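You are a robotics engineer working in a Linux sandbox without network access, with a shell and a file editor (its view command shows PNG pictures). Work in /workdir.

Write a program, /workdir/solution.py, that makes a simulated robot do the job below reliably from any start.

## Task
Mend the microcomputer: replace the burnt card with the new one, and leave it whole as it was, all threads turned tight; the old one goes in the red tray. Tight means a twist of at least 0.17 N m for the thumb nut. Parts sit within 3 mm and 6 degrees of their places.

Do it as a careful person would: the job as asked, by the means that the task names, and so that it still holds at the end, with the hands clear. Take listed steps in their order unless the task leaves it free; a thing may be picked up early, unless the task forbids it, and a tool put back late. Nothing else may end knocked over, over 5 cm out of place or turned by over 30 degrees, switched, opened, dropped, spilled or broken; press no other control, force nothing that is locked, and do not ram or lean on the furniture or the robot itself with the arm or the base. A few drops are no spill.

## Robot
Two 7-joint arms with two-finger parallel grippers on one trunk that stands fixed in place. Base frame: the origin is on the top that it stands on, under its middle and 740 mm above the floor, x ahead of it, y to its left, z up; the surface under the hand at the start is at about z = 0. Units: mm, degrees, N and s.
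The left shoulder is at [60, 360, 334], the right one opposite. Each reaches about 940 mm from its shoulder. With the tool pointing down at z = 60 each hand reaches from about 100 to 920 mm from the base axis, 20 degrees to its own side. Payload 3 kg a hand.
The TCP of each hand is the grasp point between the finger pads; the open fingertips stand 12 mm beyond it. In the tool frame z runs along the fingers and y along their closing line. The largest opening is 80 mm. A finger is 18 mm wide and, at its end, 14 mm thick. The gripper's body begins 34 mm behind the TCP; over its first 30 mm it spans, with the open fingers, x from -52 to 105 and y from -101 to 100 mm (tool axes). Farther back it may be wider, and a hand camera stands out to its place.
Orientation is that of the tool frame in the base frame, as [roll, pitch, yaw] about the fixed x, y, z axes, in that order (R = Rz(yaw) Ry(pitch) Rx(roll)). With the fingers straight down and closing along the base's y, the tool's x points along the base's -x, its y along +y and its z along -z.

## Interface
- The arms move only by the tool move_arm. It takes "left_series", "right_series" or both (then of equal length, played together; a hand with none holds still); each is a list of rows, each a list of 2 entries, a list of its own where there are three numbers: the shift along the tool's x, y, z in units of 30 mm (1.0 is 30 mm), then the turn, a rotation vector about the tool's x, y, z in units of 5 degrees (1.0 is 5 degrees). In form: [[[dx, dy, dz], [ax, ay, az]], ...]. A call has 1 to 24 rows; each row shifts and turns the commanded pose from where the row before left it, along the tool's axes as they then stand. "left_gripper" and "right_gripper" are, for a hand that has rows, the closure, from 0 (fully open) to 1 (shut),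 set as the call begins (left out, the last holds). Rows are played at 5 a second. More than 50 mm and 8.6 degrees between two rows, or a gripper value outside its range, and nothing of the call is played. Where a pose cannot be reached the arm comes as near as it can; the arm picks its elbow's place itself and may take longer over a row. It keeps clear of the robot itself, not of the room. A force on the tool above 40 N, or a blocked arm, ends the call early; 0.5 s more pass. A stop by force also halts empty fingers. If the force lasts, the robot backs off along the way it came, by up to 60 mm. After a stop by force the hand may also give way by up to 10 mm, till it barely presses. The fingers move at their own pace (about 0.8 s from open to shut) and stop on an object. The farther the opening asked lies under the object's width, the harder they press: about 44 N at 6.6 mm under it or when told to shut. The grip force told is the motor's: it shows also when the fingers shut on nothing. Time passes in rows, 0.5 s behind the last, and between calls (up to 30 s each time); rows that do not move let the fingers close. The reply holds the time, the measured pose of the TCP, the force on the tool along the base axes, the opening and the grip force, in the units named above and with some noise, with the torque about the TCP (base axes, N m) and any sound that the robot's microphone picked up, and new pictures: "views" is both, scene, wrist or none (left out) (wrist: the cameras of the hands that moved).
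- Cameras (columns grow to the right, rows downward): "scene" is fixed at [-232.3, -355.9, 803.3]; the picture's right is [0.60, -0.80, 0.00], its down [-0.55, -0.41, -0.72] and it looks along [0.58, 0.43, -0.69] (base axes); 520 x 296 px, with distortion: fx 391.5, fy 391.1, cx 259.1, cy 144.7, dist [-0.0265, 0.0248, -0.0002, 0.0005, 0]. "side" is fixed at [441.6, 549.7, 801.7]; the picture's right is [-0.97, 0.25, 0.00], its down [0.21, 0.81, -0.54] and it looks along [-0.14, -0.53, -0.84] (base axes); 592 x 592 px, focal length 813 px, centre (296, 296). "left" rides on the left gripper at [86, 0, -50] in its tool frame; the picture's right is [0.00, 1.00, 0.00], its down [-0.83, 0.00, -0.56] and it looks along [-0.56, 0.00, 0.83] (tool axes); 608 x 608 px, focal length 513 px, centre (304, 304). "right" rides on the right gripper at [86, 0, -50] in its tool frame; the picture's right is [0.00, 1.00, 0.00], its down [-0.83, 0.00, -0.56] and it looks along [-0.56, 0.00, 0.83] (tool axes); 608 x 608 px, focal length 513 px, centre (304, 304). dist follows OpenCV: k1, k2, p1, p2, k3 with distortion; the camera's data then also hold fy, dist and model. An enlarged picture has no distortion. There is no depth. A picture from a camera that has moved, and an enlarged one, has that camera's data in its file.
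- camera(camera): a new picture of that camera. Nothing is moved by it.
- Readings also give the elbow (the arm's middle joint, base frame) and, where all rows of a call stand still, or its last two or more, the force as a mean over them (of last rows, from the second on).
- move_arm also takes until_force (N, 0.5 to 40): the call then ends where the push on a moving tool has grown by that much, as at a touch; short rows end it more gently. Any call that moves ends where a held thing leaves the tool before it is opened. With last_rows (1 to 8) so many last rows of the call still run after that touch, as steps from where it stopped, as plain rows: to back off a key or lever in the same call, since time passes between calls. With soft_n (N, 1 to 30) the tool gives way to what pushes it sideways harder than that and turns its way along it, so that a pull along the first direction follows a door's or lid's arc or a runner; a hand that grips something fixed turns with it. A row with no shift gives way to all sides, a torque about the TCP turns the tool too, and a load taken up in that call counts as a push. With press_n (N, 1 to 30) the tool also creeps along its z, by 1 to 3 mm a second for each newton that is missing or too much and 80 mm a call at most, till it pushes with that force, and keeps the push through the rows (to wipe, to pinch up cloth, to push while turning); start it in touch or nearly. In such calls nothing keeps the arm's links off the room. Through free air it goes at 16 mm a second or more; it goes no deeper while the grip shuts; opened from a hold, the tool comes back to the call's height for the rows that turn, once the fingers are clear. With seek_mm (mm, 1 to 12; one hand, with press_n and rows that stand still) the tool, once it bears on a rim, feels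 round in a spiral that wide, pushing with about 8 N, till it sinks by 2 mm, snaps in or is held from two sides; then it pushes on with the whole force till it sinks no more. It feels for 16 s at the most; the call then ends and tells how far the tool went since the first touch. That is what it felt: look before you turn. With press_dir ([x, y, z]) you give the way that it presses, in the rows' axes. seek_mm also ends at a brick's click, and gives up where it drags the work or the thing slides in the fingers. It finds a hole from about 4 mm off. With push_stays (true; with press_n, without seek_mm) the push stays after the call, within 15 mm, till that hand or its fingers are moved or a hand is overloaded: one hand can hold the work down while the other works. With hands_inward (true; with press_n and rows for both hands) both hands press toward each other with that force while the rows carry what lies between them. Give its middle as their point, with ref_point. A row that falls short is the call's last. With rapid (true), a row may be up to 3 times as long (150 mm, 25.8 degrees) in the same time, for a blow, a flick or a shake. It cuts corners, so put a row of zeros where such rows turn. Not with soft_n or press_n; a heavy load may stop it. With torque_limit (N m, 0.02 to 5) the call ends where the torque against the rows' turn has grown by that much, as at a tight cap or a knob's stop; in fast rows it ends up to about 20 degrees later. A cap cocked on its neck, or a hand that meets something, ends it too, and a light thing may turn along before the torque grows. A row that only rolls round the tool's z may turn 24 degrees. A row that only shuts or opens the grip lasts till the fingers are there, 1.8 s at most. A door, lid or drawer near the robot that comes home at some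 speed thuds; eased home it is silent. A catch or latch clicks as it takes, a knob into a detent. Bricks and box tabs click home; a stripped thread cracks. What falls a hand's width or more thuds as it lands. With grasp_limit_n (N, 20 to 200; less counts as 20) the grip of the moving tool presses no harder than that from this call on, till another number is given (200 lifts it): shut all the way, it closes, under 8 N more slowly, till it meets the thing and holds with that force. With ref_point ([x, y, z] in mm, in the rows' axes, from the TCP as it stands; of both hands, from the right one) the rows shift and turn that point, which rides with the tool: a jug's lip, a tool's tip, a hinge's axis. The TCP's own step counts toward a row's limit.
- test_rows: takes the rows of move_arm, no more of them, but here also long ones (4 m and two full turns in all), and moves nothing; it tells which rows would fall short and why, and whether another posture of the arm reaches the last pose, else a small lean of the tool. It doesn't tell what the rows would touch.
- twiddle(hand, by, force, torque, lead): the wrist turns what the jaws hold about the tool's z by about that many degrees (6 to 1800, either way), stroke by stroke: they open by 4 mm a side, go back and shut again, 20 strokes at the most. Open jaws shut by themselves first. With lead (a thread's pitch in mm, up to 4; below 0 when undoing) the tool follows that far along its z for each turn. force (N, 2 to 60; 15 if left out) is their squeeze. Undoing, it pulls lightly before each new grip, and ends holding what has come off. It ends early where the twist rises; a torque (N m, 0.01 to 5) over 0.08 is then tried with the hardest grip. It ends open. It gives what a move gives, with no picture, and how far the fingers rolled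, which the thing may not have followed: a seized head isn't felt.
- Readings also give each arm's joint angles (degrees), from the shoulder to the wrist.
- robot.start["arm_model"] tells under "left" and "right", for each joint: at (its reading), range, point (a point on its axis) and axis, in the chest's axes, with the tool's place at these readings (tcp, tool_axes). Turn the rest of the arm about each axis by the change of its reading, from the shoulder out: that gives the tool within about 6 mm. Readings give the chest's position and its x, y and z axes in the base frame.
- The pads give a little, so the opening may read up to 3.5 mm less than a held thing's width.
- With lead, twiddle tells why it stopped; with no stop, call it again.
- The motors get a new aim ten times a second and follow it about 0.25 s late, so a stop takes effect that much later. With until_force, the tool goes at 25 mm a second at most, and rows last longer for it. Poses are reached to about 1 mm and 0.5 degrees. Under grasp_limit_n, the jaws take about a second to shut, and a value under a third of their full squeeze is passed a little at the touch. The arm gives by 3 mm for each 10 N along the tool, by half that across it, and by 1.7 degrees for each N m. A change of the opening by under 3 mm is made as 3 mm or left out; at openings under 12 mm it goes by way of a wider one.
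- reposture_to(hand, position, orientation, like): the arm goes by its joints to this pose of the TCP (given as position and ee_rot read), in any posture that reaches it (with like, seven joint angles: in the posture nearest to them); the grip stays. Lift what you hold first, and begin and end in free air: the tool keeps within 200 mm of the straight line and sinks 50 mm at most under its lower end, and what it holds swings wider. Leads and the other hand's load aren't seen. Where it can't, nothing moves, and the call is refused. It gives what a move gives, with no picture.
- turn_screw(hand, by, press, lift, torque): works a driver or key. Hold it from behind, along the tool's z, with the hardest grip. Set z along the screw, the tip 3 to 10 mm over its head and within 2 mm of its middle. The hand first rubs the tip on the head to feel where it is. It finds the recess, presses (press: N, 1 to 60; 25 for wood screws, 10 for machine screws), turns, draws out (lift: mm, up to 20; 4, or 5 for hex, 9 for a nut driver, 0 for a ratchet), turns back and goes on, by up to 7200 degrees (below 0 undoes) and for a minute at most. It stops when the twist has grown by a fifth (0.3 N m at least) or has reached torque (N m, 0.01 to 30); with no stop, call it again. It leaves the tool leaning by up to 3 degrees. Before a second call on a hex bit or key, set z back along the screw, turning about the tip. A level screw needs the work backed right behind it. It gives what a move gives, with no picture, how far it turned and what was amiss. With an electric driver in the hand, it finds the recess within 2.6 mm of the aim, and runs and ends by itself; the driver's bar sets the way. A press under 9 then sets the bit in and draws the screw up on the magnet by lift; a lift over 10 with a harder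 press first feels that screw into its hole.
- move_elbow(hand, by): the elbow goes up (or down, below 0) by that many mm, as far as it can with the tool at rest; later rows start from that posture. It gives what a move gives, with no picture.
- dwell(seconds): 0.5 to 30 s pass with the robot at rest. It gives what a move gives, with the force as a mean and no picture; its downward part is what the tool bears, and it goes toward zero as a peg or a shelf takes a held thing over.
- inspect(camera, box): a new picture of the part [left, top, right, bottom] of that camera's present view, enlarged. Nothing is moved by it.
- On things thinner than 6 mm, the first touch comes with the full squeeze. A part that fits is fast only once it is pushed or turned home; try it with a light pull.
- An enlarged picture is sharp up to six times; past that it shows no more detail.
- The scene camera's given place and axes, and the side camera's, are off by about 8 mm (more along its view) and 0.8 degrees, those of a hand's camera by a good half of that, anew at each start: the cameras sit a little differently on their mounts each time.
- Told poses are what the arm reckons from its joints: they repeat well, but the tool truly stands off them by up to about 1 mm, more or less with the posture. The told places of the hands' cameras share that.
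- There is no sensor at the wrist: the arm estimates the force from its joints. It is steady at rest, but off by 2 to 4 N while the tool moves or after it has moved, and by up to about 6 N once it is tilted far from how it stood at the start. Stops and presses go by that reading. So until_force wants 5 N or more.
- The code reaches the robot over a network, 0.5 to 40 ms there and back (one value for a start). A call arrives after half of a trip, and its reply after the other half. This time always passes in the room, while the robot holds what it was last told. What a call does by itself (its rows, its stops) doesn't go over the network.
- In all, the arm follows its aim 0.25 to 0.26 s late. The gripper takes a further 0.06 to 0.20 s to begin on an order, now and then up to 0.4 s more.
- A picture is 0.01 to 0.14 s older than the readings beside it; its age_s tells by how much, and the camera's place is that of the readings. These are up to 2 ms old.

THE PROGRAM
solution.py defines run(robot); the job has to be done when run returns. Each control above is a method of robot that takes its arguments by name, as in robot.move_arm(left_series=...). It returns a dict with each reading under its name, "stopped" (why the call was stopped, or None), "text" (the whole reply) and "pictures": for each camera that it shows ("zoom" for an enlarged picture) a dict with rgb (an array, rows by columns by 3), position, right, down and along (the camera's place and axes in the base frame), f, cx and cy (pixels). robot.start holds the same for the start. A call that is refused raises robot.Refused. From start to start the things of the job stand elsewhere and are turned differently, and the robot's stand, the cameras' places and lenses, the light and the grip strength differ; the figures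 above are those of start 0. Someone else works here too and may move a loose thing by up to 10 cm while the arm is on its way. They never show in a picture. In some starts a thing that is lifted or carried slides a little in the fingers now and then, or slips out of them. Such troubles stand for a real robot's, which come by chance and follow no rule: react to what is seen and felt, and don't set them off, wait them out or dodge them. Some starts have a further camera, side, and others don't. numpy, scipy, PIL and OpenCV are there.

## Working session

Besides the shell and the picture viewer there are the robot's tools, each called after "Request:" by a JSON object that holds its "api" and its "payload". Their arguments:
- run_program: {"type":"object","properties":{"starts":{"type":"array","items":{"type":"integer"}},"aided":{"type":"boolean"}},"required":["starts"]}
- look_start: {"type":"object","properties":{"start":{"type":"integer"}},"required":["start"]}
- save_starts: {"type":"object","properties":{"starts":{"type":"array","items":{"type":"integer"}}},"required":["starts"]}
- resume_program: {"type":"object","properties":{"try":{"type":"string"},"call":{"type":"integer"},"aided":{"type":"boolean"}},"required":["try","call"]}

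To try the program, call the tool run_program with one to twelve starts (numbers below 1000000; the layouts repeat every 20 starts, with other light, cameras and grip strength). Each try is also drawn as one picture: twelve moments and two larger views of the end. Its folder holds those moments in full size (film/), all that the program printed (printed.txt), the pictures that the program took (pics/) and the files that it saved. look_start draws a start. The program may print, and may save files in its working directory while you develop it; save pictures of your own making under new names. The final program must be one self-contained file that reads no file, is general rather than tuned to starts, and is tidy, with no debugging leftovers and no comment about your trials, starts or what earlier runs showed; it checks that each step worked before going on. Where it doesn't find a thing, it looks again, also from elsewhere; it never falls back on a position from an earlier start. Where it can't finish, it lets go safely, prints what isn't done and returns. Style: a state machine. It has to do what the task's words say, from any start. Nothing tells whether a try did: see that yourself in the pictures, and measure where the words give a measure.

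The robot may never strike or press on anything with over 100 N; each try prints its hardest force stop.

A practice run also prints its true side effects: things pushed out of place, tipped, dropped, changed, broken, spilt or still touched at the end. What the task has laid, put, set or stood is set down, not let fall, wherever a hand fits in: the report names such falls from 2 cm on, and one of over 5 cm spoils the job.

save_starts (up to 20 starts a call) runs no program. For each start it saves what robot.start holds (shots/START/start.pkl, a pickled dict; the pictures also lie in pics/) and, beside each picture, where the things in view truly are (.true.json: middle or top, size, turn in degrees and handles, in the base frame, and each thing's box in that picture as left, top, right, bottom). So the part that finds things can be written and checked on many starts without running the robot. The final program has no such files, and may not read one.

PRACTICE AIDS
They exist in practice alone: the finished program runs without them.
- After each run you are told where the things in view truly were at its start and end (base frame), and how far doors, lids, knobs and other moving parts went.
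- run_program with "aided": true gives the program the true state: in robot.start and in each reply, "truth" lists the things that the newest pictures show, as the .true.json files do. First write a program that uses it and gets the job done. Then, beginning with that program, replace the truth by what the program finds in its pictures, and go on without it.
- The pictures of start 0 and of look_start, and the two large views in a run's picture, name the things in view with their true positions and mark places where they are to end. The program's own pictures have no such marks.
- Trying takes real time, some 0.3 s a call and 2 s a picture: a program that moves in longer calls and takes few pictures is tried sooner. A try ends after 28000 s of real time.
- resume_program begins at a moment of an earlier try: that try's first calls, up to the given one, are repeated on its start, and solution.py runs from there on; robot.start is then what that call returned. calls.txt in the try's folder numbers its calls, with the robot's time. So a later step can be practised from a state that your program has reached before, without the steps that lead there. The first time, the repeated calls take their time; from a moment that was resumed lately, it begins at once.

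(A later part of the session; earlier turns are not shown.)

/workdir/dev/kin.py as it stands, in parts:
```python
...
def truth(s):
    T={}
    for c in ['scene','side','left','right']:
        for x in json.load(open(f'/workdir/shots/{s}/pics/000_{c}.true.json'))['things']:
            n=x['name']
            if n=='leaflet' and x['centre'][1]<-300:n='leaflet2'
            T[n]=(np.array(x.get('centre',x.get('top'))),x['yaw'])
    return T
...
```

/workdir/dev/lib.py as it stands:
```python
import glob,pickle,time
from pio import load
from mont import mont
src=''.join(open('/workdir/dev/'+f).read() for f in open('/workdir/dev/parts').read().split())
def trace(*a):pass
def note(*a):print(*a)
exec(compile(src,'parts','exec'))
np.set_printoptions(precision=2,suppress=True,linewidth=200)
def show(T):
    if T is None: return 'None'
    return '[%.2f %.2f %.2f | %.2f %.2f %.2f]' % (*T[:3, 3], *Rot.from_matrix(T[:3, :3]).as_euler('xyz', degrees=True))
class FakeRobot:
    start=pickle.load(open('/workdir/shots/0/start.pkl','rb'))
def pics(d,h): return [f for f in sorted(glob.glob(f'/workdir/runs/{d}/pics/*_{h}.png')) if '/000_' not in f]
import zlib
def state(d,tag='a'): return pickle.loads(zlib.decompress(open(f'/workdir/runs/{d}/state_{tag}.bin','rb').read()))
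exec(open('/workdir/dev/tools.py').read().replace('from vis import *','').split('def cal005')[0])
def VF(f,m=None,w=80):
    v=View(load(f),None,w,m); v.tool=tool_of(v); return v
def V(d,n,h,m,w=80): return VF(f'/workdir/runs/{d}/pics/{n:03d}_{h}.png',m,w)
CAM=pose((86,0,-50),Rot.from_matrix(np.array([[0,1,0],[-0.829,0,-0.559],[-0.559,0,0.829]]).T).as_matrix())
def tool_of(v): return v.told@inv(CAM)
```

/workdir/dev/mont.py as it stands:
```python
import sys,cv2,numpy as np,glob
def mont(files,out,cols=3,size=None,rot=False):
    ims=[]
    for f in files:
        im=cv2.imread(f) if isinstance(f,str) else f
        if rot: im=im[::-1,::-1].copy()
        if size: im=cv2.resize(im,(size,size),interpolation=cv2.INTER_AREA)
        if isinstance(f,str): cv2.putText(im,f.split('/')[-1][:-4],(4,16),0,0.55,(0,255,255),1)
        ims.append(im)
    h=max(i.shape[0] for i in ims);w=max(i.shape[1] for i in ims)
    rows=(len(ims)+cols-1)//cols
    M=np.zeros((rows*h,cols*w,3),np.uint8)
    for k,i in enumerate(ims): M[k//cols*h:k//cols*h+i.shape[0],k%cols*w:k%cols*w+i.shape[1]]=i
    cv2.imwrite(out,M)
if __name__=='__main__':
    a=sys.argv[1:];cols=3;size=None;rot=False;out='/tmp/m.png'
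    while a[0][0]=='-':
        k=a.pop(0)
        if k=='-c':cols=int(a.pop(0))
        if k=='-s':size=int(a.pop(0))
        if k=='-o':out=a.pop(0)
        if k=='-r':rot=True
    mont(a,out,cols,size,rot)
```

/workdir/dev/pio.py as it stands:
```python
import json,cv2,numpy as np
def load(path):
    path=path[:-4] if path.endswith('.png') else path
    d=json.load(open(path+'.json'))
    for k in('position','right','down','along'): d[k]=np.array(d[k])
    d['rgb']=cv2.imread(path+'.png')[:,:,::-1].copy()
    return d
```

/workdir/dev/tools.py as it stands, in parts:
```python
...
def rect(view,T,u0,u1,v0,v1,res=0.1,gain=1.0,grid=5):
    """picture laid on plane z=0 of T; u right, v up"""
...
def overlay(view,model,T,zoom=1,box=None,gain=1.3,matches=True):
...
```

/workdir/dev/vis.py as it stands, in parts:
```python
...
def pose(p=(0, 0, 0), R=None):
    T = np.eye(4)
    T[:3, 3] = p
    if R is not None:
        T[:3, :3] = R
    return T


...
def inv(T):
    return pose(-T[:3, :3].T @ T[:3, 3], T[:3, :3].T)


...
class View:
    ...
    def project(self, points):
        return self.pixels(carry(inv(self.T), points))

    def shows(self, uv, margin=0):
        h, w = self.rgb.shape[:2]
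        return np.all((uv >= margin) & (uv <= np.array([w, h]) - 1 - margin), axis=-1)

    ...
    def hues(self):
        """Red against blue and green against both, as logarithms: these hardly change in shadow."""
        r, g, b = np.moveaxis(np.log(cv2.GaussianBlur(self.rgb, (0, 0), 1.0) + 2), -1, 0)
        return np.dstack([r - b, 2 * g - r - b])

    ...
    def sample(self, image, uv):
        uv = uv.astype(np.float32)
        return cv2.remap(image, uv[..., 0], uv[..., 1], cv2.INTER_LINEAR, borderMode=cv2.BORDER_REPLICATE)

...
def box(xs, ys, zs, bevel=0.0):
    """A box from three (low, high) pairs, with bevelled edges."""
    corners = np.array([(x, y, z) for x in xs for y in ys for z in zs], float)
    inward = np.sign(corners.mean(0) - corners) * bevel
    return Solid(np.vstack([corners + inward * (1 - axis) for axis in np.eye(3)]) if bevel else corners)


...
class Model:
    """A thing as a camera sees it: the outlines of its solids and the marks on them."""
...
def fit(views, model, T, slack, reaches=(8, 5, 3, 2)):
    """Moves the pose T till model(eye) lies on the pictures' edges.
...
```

View /tmp/m.png

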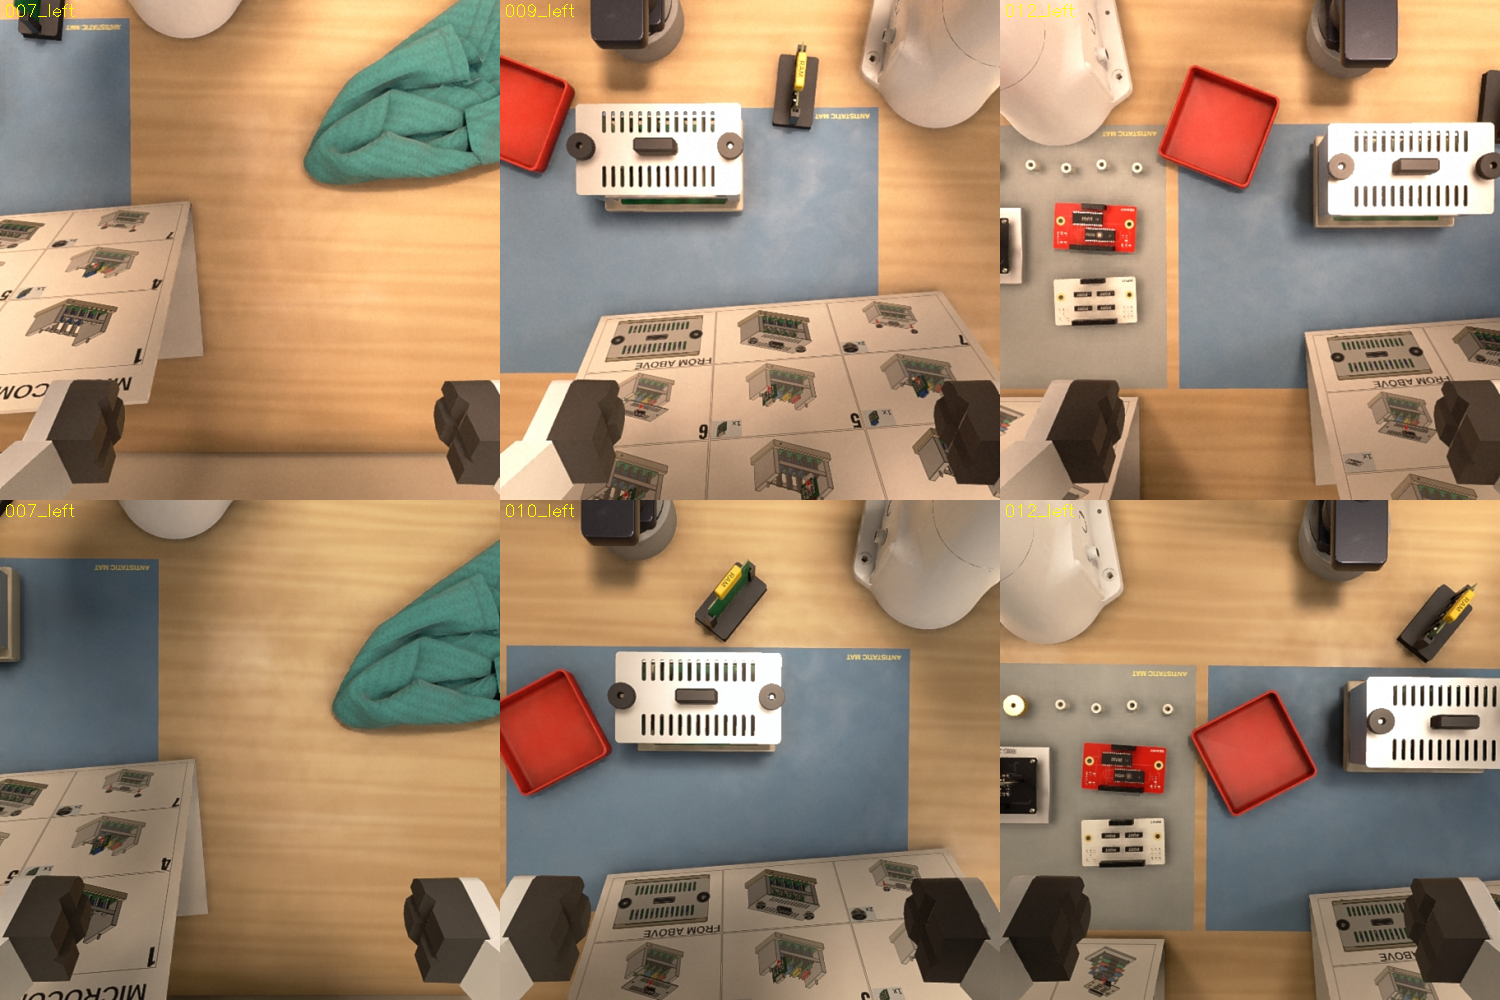

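```bash
cd /workdir/dev && P=../runs/011_start20/pics; python mont.py -r -c 3 -s 560 -o /tmp/m.png $P/259_right.png $P/261_right.png $P/263_right.png $P/266_right.png $P/268_right.png $P/281_right.png
```

```text
(no output)
```

View /tmp/m.png

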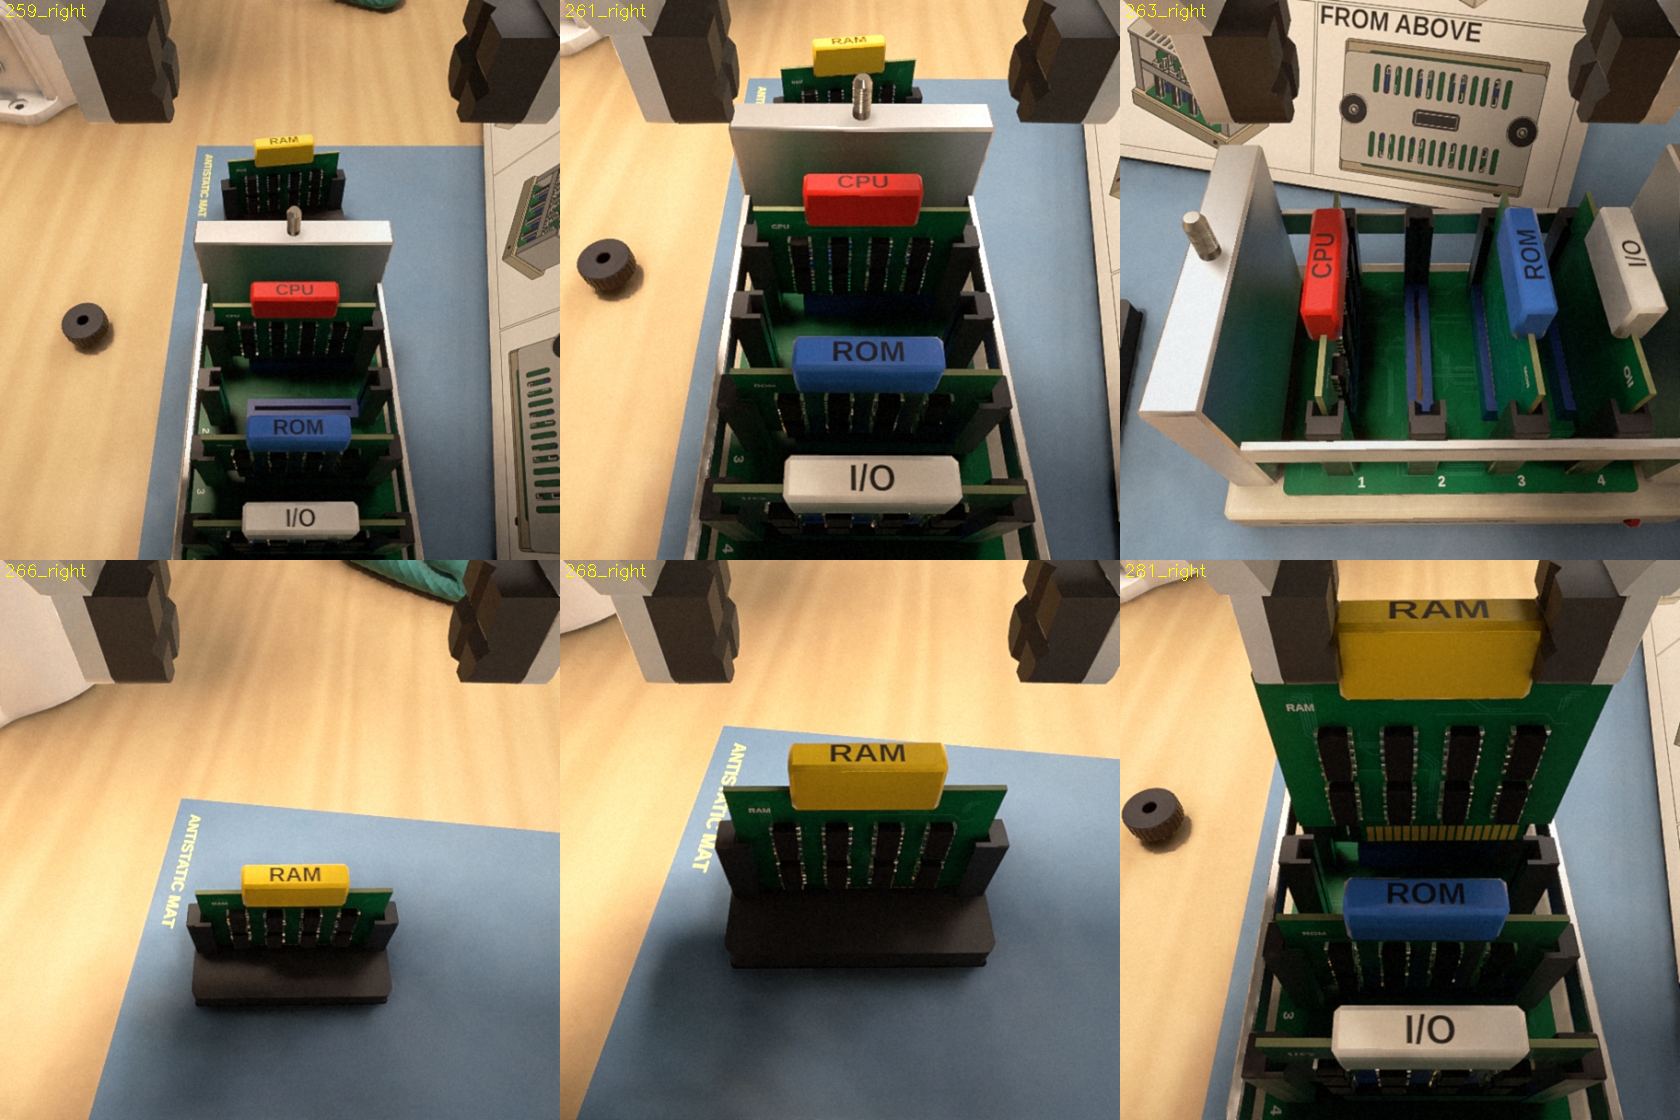

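```bash
cd /workdir/dev && cat > /tmp/a.py <<'E'
import sys; sys.path.insert(0,'/workdir/dev')
from lib import *
S=state('009_start20'); mL,mR=S['_mounts']; cage=S['cage']; print(show(cage))
ims=[]
for n in (259,261,263):
    v=V('011_start20',n,'right',mR,52)
    ims.append(rect(v,cage@pose((0,0,-2)),-55,55,55,90,0.1,1.3))
mont(ims,'/tmp/m.png',1)
E
python /tmp/a.py; grep TRUE ../runs/011_start20/log.txt | cut -c1-150 | head -50
```

```text
[279.64 -9.62 105.00 | 0.00 0.00 0.09]
    TRUE burnt card ([280.0, 3.0, 160.0], -90.0, 0, [124.0, 195.0])
    TRUE burnt card ([254.0, -205.0, 26.0], -5.0, 52, [1.0, 51.0])
    TRUE burnt card ([253.0, -205.0, 9.0], 178.0, 90, [4.0, 13.0])
    TRUE red tray ([261.0, -205.0, 13.0], -80.0, 0, [0.0, 26.0])
    TRUE burnt card ([253.0, -205.0, 9.0], 178.0, 90, [4.0, 13.0])
    TRUE red tray ([261.0, -205.0, 13.0], -80.0, 0, [0.0, 26.0])
    TRUE new card ([276.0, 155.0, 41.0], -83.0, 1, [6.0, 76.0])
    TRUE new card ([276.0, 154.0, 91.0], -83.0, 1, [55.0, 126.0])
    TRUE new card ([280.0, 4.0, 164.0], -89.0, 1, [128.0, 199.0])
    TRUE new card ([281.0, 5.0, 113.0], -89.0, 1, [78.0, 149.0])
    TRUE new card ([281.0, 5.0, 100.0], -89.0, 1, [65.0, 136.0])
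    TRUE new card ([280.0, 5.0, 100.0], -89.0, 1, [64.0, 135.0])
    TRUE new card ([280.0, 5.0, 100.0], -89.0, 1, [64.0, 135.0])
    TRUE new card ([280.0, 4.0, 94.0], -90.0, 1, [59.0, 129.0])
    TRUE new card ([280.0, 4.0, 93.0], -90.0, 1, [57.0, 128.0])
    TRUE new card ([280.0, 4.0, 90.0], -90.0, 1, [55.0, 126.0])
    TRUE new card ([280.0, 4.0, 89.0], -90.0, 1, [53.0, 124.0])
    TRUE new card ([280.0, 4.0, 86.0], -90.0, 1, [51.0, 121.0])
    TRUE new card ([280.0, 4.0, 85.0], -90.0, 1, [50.0, 120.0])
    TRUE new card ([280.0, 4.0, 67.0], -90.0, 0, [32.0, 102.0])
    TRUE card cage ([280.0, -10.0, 58.0], -90.0, 0, [0.0, 117.0])
    TRUE cage lid ([84.0, -141.0, 13.0], -75.0, 0, [0.0, 25.0])
    TRUE cage lid ([280.0, -11.0, 145.0], -90.0, 1, [132.0, 159.0])
    TRUE cage lid ([280.0, -11.0, 115.0], -90.0, 0, [103.0, 128.0])
    TRUE cage lid ([280.0, -11.0, 115.0], -90.0, 0, [103.0, 128.0])
    TRUE nuts [([156.0, 65.0, 9.0], 96.0, 0), ([156.0, -80.0, 9.0], -90.0, 0)]
    TRUE nuts [([156.0, 65.0, 9.0], 96.0, 0), ([279.0, -83.0, 128.0], -59.0, 0)]
    TRUE nuts [([156.0, 65.0, 9.0], 96.0, 0), ([280.0, -83.0, 123.0], -59.0, 0)]
    TRUE nuts [([156.0, 65.0, 9.0], 96.0, 0), ([279.0, -82.0, 119.0], 21.0, 0)]
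    TRUE cage lid ([279.0, -11.0, 115.0], -90.0, 0, [103.0, 128.0])
    TRUE nuts [([156.0, 65.0, 9.0], 96.0, 0), ([278.0, -83.0, 119.0], 103.0, 0)]
    TRUE cage lid ([279.0, -11.0, 115.0], -91.0, 0, [103.0, 128.0])
    TRUE nuts [([156.0, 65.0, 9.0], 96.0, 0), ([279.0, -83.0, 118.0], -177.0, 0)]
    TRUE cage lid ([279.0, -12.0, 115.0], -90.0, 0, [103.0, 128.0])
    TRUE nuts [([156.0, 65.0, 9.0], 96.0, 0), ([279.0, -83.0, 117.0], -98.0, 0)]
    TRUE cage lid ([279.0, -12.0, 115.0], -90.0, 0, [103.0, 128.0])
    TRUE nuts [([156.0, 65.0, 9.0], 96.0, 0), ([279.0, -83.0, 116.0], -22.0, 0)]
    TRUE cage lid ([279.0, -12.0, 115.0], -90.0, 0, [103.0, 128.0])
    TRUE nuts [([156.0, 65.0, 9.0], 96.0, 0), ([278.0, -83.0, 115.0], 93.0, 0)]
    TRUE cage lid ([278.0, -12.0, 115.0], -90.0, 0, [103.0, 128.0])
```

View /tmp/m.png

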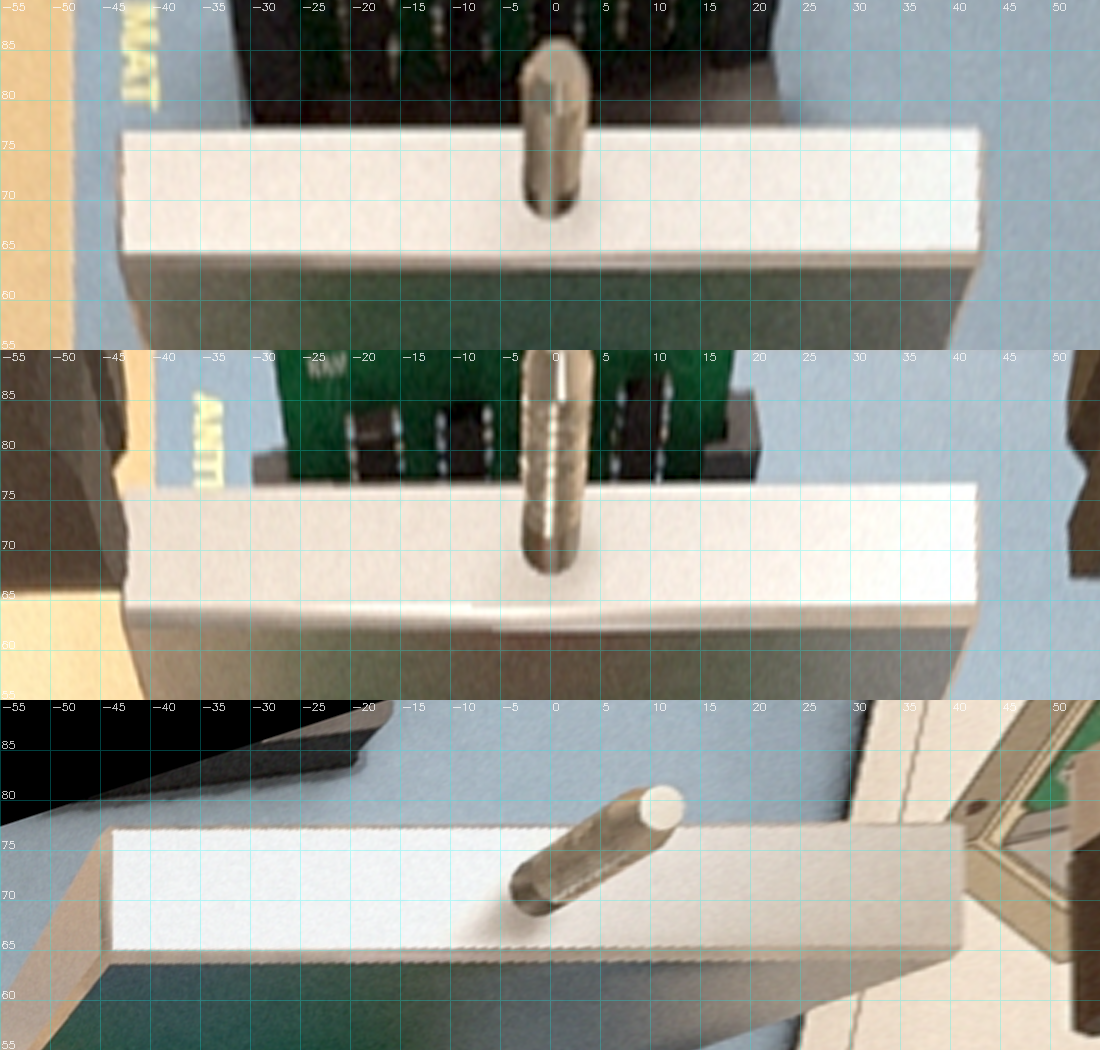

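```bash
cd /workdir/dev && cat > /tmp/a.py <<'E'
import sys; sys.path.insert(0,'/workdir/dev')
from lib import *
S=state('009_start20'); mL,mR=S['_mounts']; cage=S['cage']; print(show(cage))
vs=[V('011_start20',n,'right',mR,52) for n in (259,261,263)]
vl=[V('011_start20',n,'left',mL,35) for n in (234,)]
def tab(y): return [box((-18,18),(y-4.5,y+4.5),(-20,-4),1), box((-35,35),(y-.8,y+.8),(-66,-16))]
for hw in (43.3,43.5,44):
  for b in (0.5,1):
    W=Model([box((-hw,hw),(65.5-b*.5,78.5+b*.5),(-40,-2),b)])
    T,sh=fit(vs,W,cage,(2,2,2,0,0,1),(6,4,3,2)); print('wall',hw,b,show(inv(cage)@T),sh)
for y in (42,-14,-42):
    M=Model(tab(y))
    T,sh=fit(vs,M,cage,(2,2,2,0,0,1),(6,4,3,2)); print('tab',y,show(inv(cage)@T),sh)
M=Model(tab(42)+tab(-14)+tab(-42))
T,sh=fit(vs,M,cage,(2,2,2,0,0,1),(6,4,3,2)); print('tabs',show(inv(cage)@T),sh)
mont([overlay(v,M,T) for v in vs],'/tmp/m.png',3)
E
python /tmp/a.py
```

```text
[279.64 -9.62 105.00 | 0.00 0.00 0.09]
wall 43.3 0.5 [0.58 -0.51 -0.94 | 0.00 0.00 0.42] 0.628992628992629
wall 43.3 1 [0.87 -0.55 -0.78 | 0.00 0.00 0.56] 0.6259351620947631
wall 43.5 0.5 [-0.09 -0.11 -1.20 | 0.00 0.00 -0.00] 0.5773955773955773
wall 43.5 1 [0.66 -0.55 -0.78 | 0.00 0.00 0.56] 0.5985037406483791
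wall 44 0.5 [0.18 -0.63 -0.84 | 0.00 0.00 0.58] 0.6189320388349514
wall 44 1 [0.08 -0.47 -0.83 | 0.00 0.00 0.47] 0.6059113300492611
tab 42 [0.16 -0.20 -0.34 | 0.00 0.00 0.08] 0.7362869198312236
tab -14 [0.25 -0.13 -0.25 | 0.00 0.00 0.19] 0.7892561983471075
tab -42 [0.23 0.02 -0.40 | 0.00 0.00 0.14] 0.7268993839835729
tabs [0.25 -0.07 -0.43 | 0.00 0.00 0.15] 0.7350069735006973
```

View /tmp/m.png

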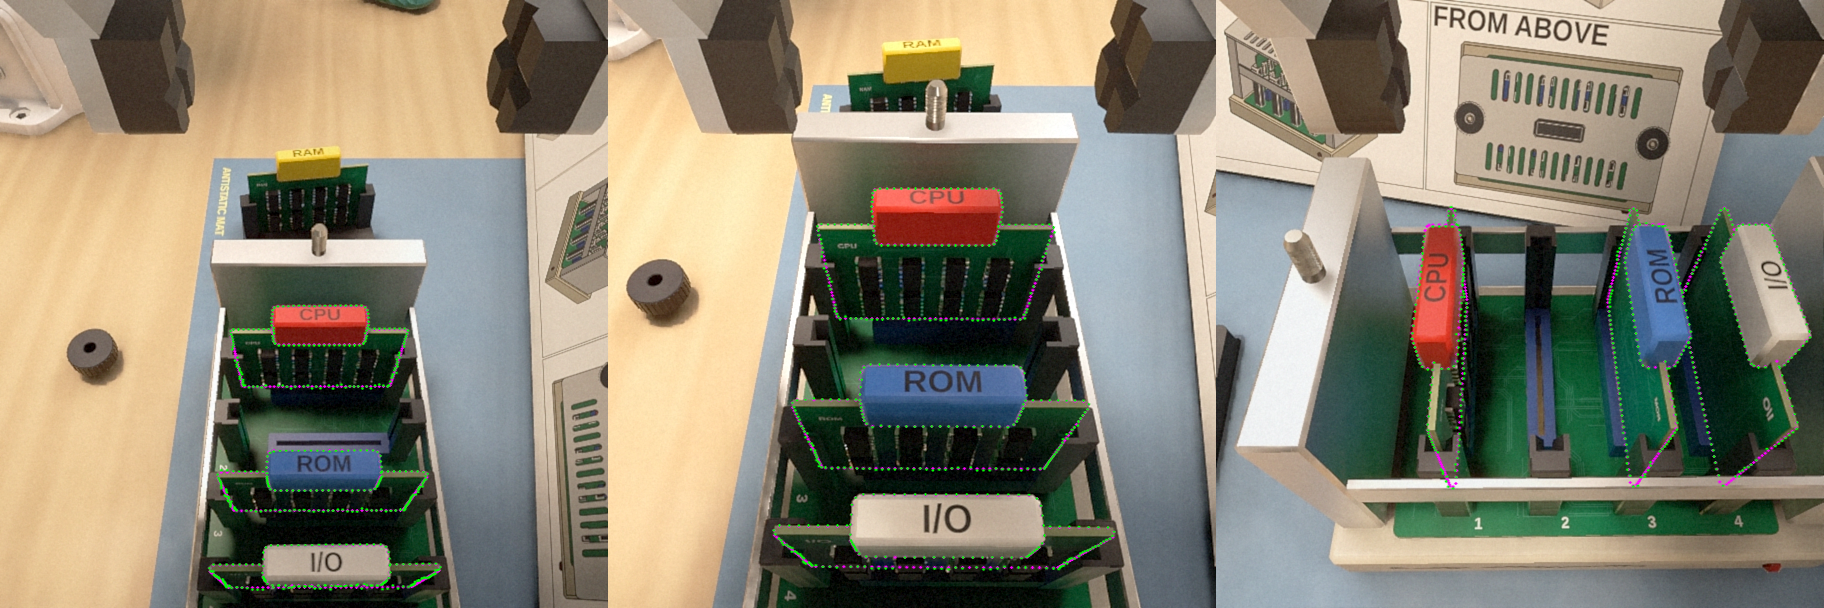

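```bash
cd /workdir/dev && cat > /tmp/a.py <<'E'
import sys; sys.path.insert(0,'/workdir/dev')
from lib import *
from kin import truth
def val(v,P):
    uv=v.project(np.array(P,float))[None]
    ok=v.shows(uv[0],3)
    if not ok.any(): return '       -       '
    h=v.sample(v.hues,uv)[0][ok]; g=v.sample(v.smooth,uv)[0][ok].mean(1)
    return '%5.2f %5.2f %3d'%(*np.median(h,0),np.median(g))
print('run  | tab | tray | nutR | nutL | mat | wood | lid | med')
for d in sorted(glob.glob('/workdir/runs/00[89]_*')):
    d=d.split('/')[-1]; s=int(d.split('start')[1])%20; T=truth(s)
    f=pics(d,'left'); vs=[VF(x) for x in f[:4]]
    c=T['cage lid'][0]; k=T['new card'][0]; t=T['red tray'][0]
    ring=lambda p,z,r:[(p[0]+r*np.cos(a),p[1]+r*np.sin(a),z) for a in np.arange(0,6.28,.4)]
    v=vs[1]
    m=v.hues[...,0].ravel()
    tab=v.hues[(v.hues[...,1]>.7)&(v.hues[...,0]>.6)]
    print(d[4:],'|',np.median(tab,0),len(tab),'|',val(vs[2],ring(t,4,20)),'|',val(vs[2],ring(c+[0,-72,0],122,7)),'|',val(vs[1],ring(c+[0,72,0],122,7)),'|',val(vs[2],ring(c+[85,-60,0],0,7)),'|',val(v,ring((20,-80),0,7)),'|',val(v,ring(c+[0,40,0],105,4)),'|',int(np.median(v.rgb.mean(2))))
E
python /tmp/a.py; P=../runs/011_start20/pics; python mont.py -r -c 3 -s 500 -o /tmp/m.png $P/234_left.png $P/236_left.png $P/251_left.png $P/310_left.png $P/329_left.png $P/339_left.png
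```

```text
run  | tab | tray | nutR | nutL | mat | wood | lid | med
start21 | [1.33 0.76] 152 |  1.28 -0.77 132 |  0.19 -0.04 154 |  0.13 -0.00 199 | -0.05 -0.00 151 |  0.76  0.09 165 |  0.00 -0.00 254 | 149
start22 | [1.28 0.82] 489 |  1.15 -0.65 108 |  0.30  0.05  69 |  0.24  0.05  97 | -0.23  0.08  78 |  0.67  0.18 142 | -0.04  0.04 251 | 112
start29 | [1.39 0.79] 17 |  1.35 -0.78 101 |  0.31 -0.04 131 |  0.30 -0.03 121 | -0.07 -0.03 110 |  0.79  0.09 123 | -0.01 -0.02 235 | 121
start30 | [1.28 0.84] 863 |  1.52 -0.73 100 |  0.57 -0.04  56 |  0.58 -0.04  78 |  0.04 -0.01  90 |  0.91  0.10 142 |  0.20  0.11 235 | 113
start33 | [1.43 0.87] 503 |  1.50 -0.79  91 |  0.35 -0.00  80 |  0.30  0.02 128 | -0.12  0.03  95 |  0.76  0.14 149 |  0.14  0.06 224 | 122
start35 | [1.28 0.78] 117 |  1.38 -0.87 112 |  0.20 -0.04 135 |  0.22 -0.05  85 | -0.21 -0.01 125 |  0.62  0.08 131 |  0.11 -0.02 224 | 128
start38 | [1.22 0.9 ] 637 |  1.17 -0.73 118 |  0.29  0.00 111 |  0.27 -0.00 138 | -0.18  0.05 106 |  0.70  0.14 149 | -0.00 -0.00 254 | 123
start39 | [1.48 0.92] 610 |  1.18 -0.85  93 |  0.24 -0.08  85 |  0.23 -0.08 118 | -0.22 -0.03  87 |  0.67  0.06 133 | -0.00 -0.04 253 | 110
start20 | [1.15 0.73] 32 |  1.23 -0.77 115 |  0.32 -0.03  90 |  0.31 -0.03  80 | -0.14  0.02  92 |  0.67  0.15 153 |  0.13  0.04 213 | 130
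start21 | [1.44 0.82] 79 |  1.27 -0.76 137 |  0.21 -0.04 159 |  0.09 -0.00 213 | -0.05 -0.00 157 |  0.76  0.10 167 |  0.00 -0.00 254 | 154
start29 | [1.43 0.74] 28 |  1.34 -0.78 102 |  0.33 -0.04 129 |  0.31 -0.03 118 | -0.07 -0.02 111 |  0.79  0.09 122 |  0.01  0.00 233 | 121
start35 | [1.27 0.76] 118 |  1.39 -0.87 112 |  0.19 -0.03 134 |  0.23 -0.06  84 | -0.21 -0.01 126 |  0.62  0.08 134 |  0.13 -0.03 222 | 131
start38 | [1.25 0.93] 647 |  1.18 -0.73 118 |  0.29  0.00 111 |  0.27  0.00 134 | -0.18  0.04 107 |  0.71  0.14 145 | -0.01  0.01 254 | 121
```

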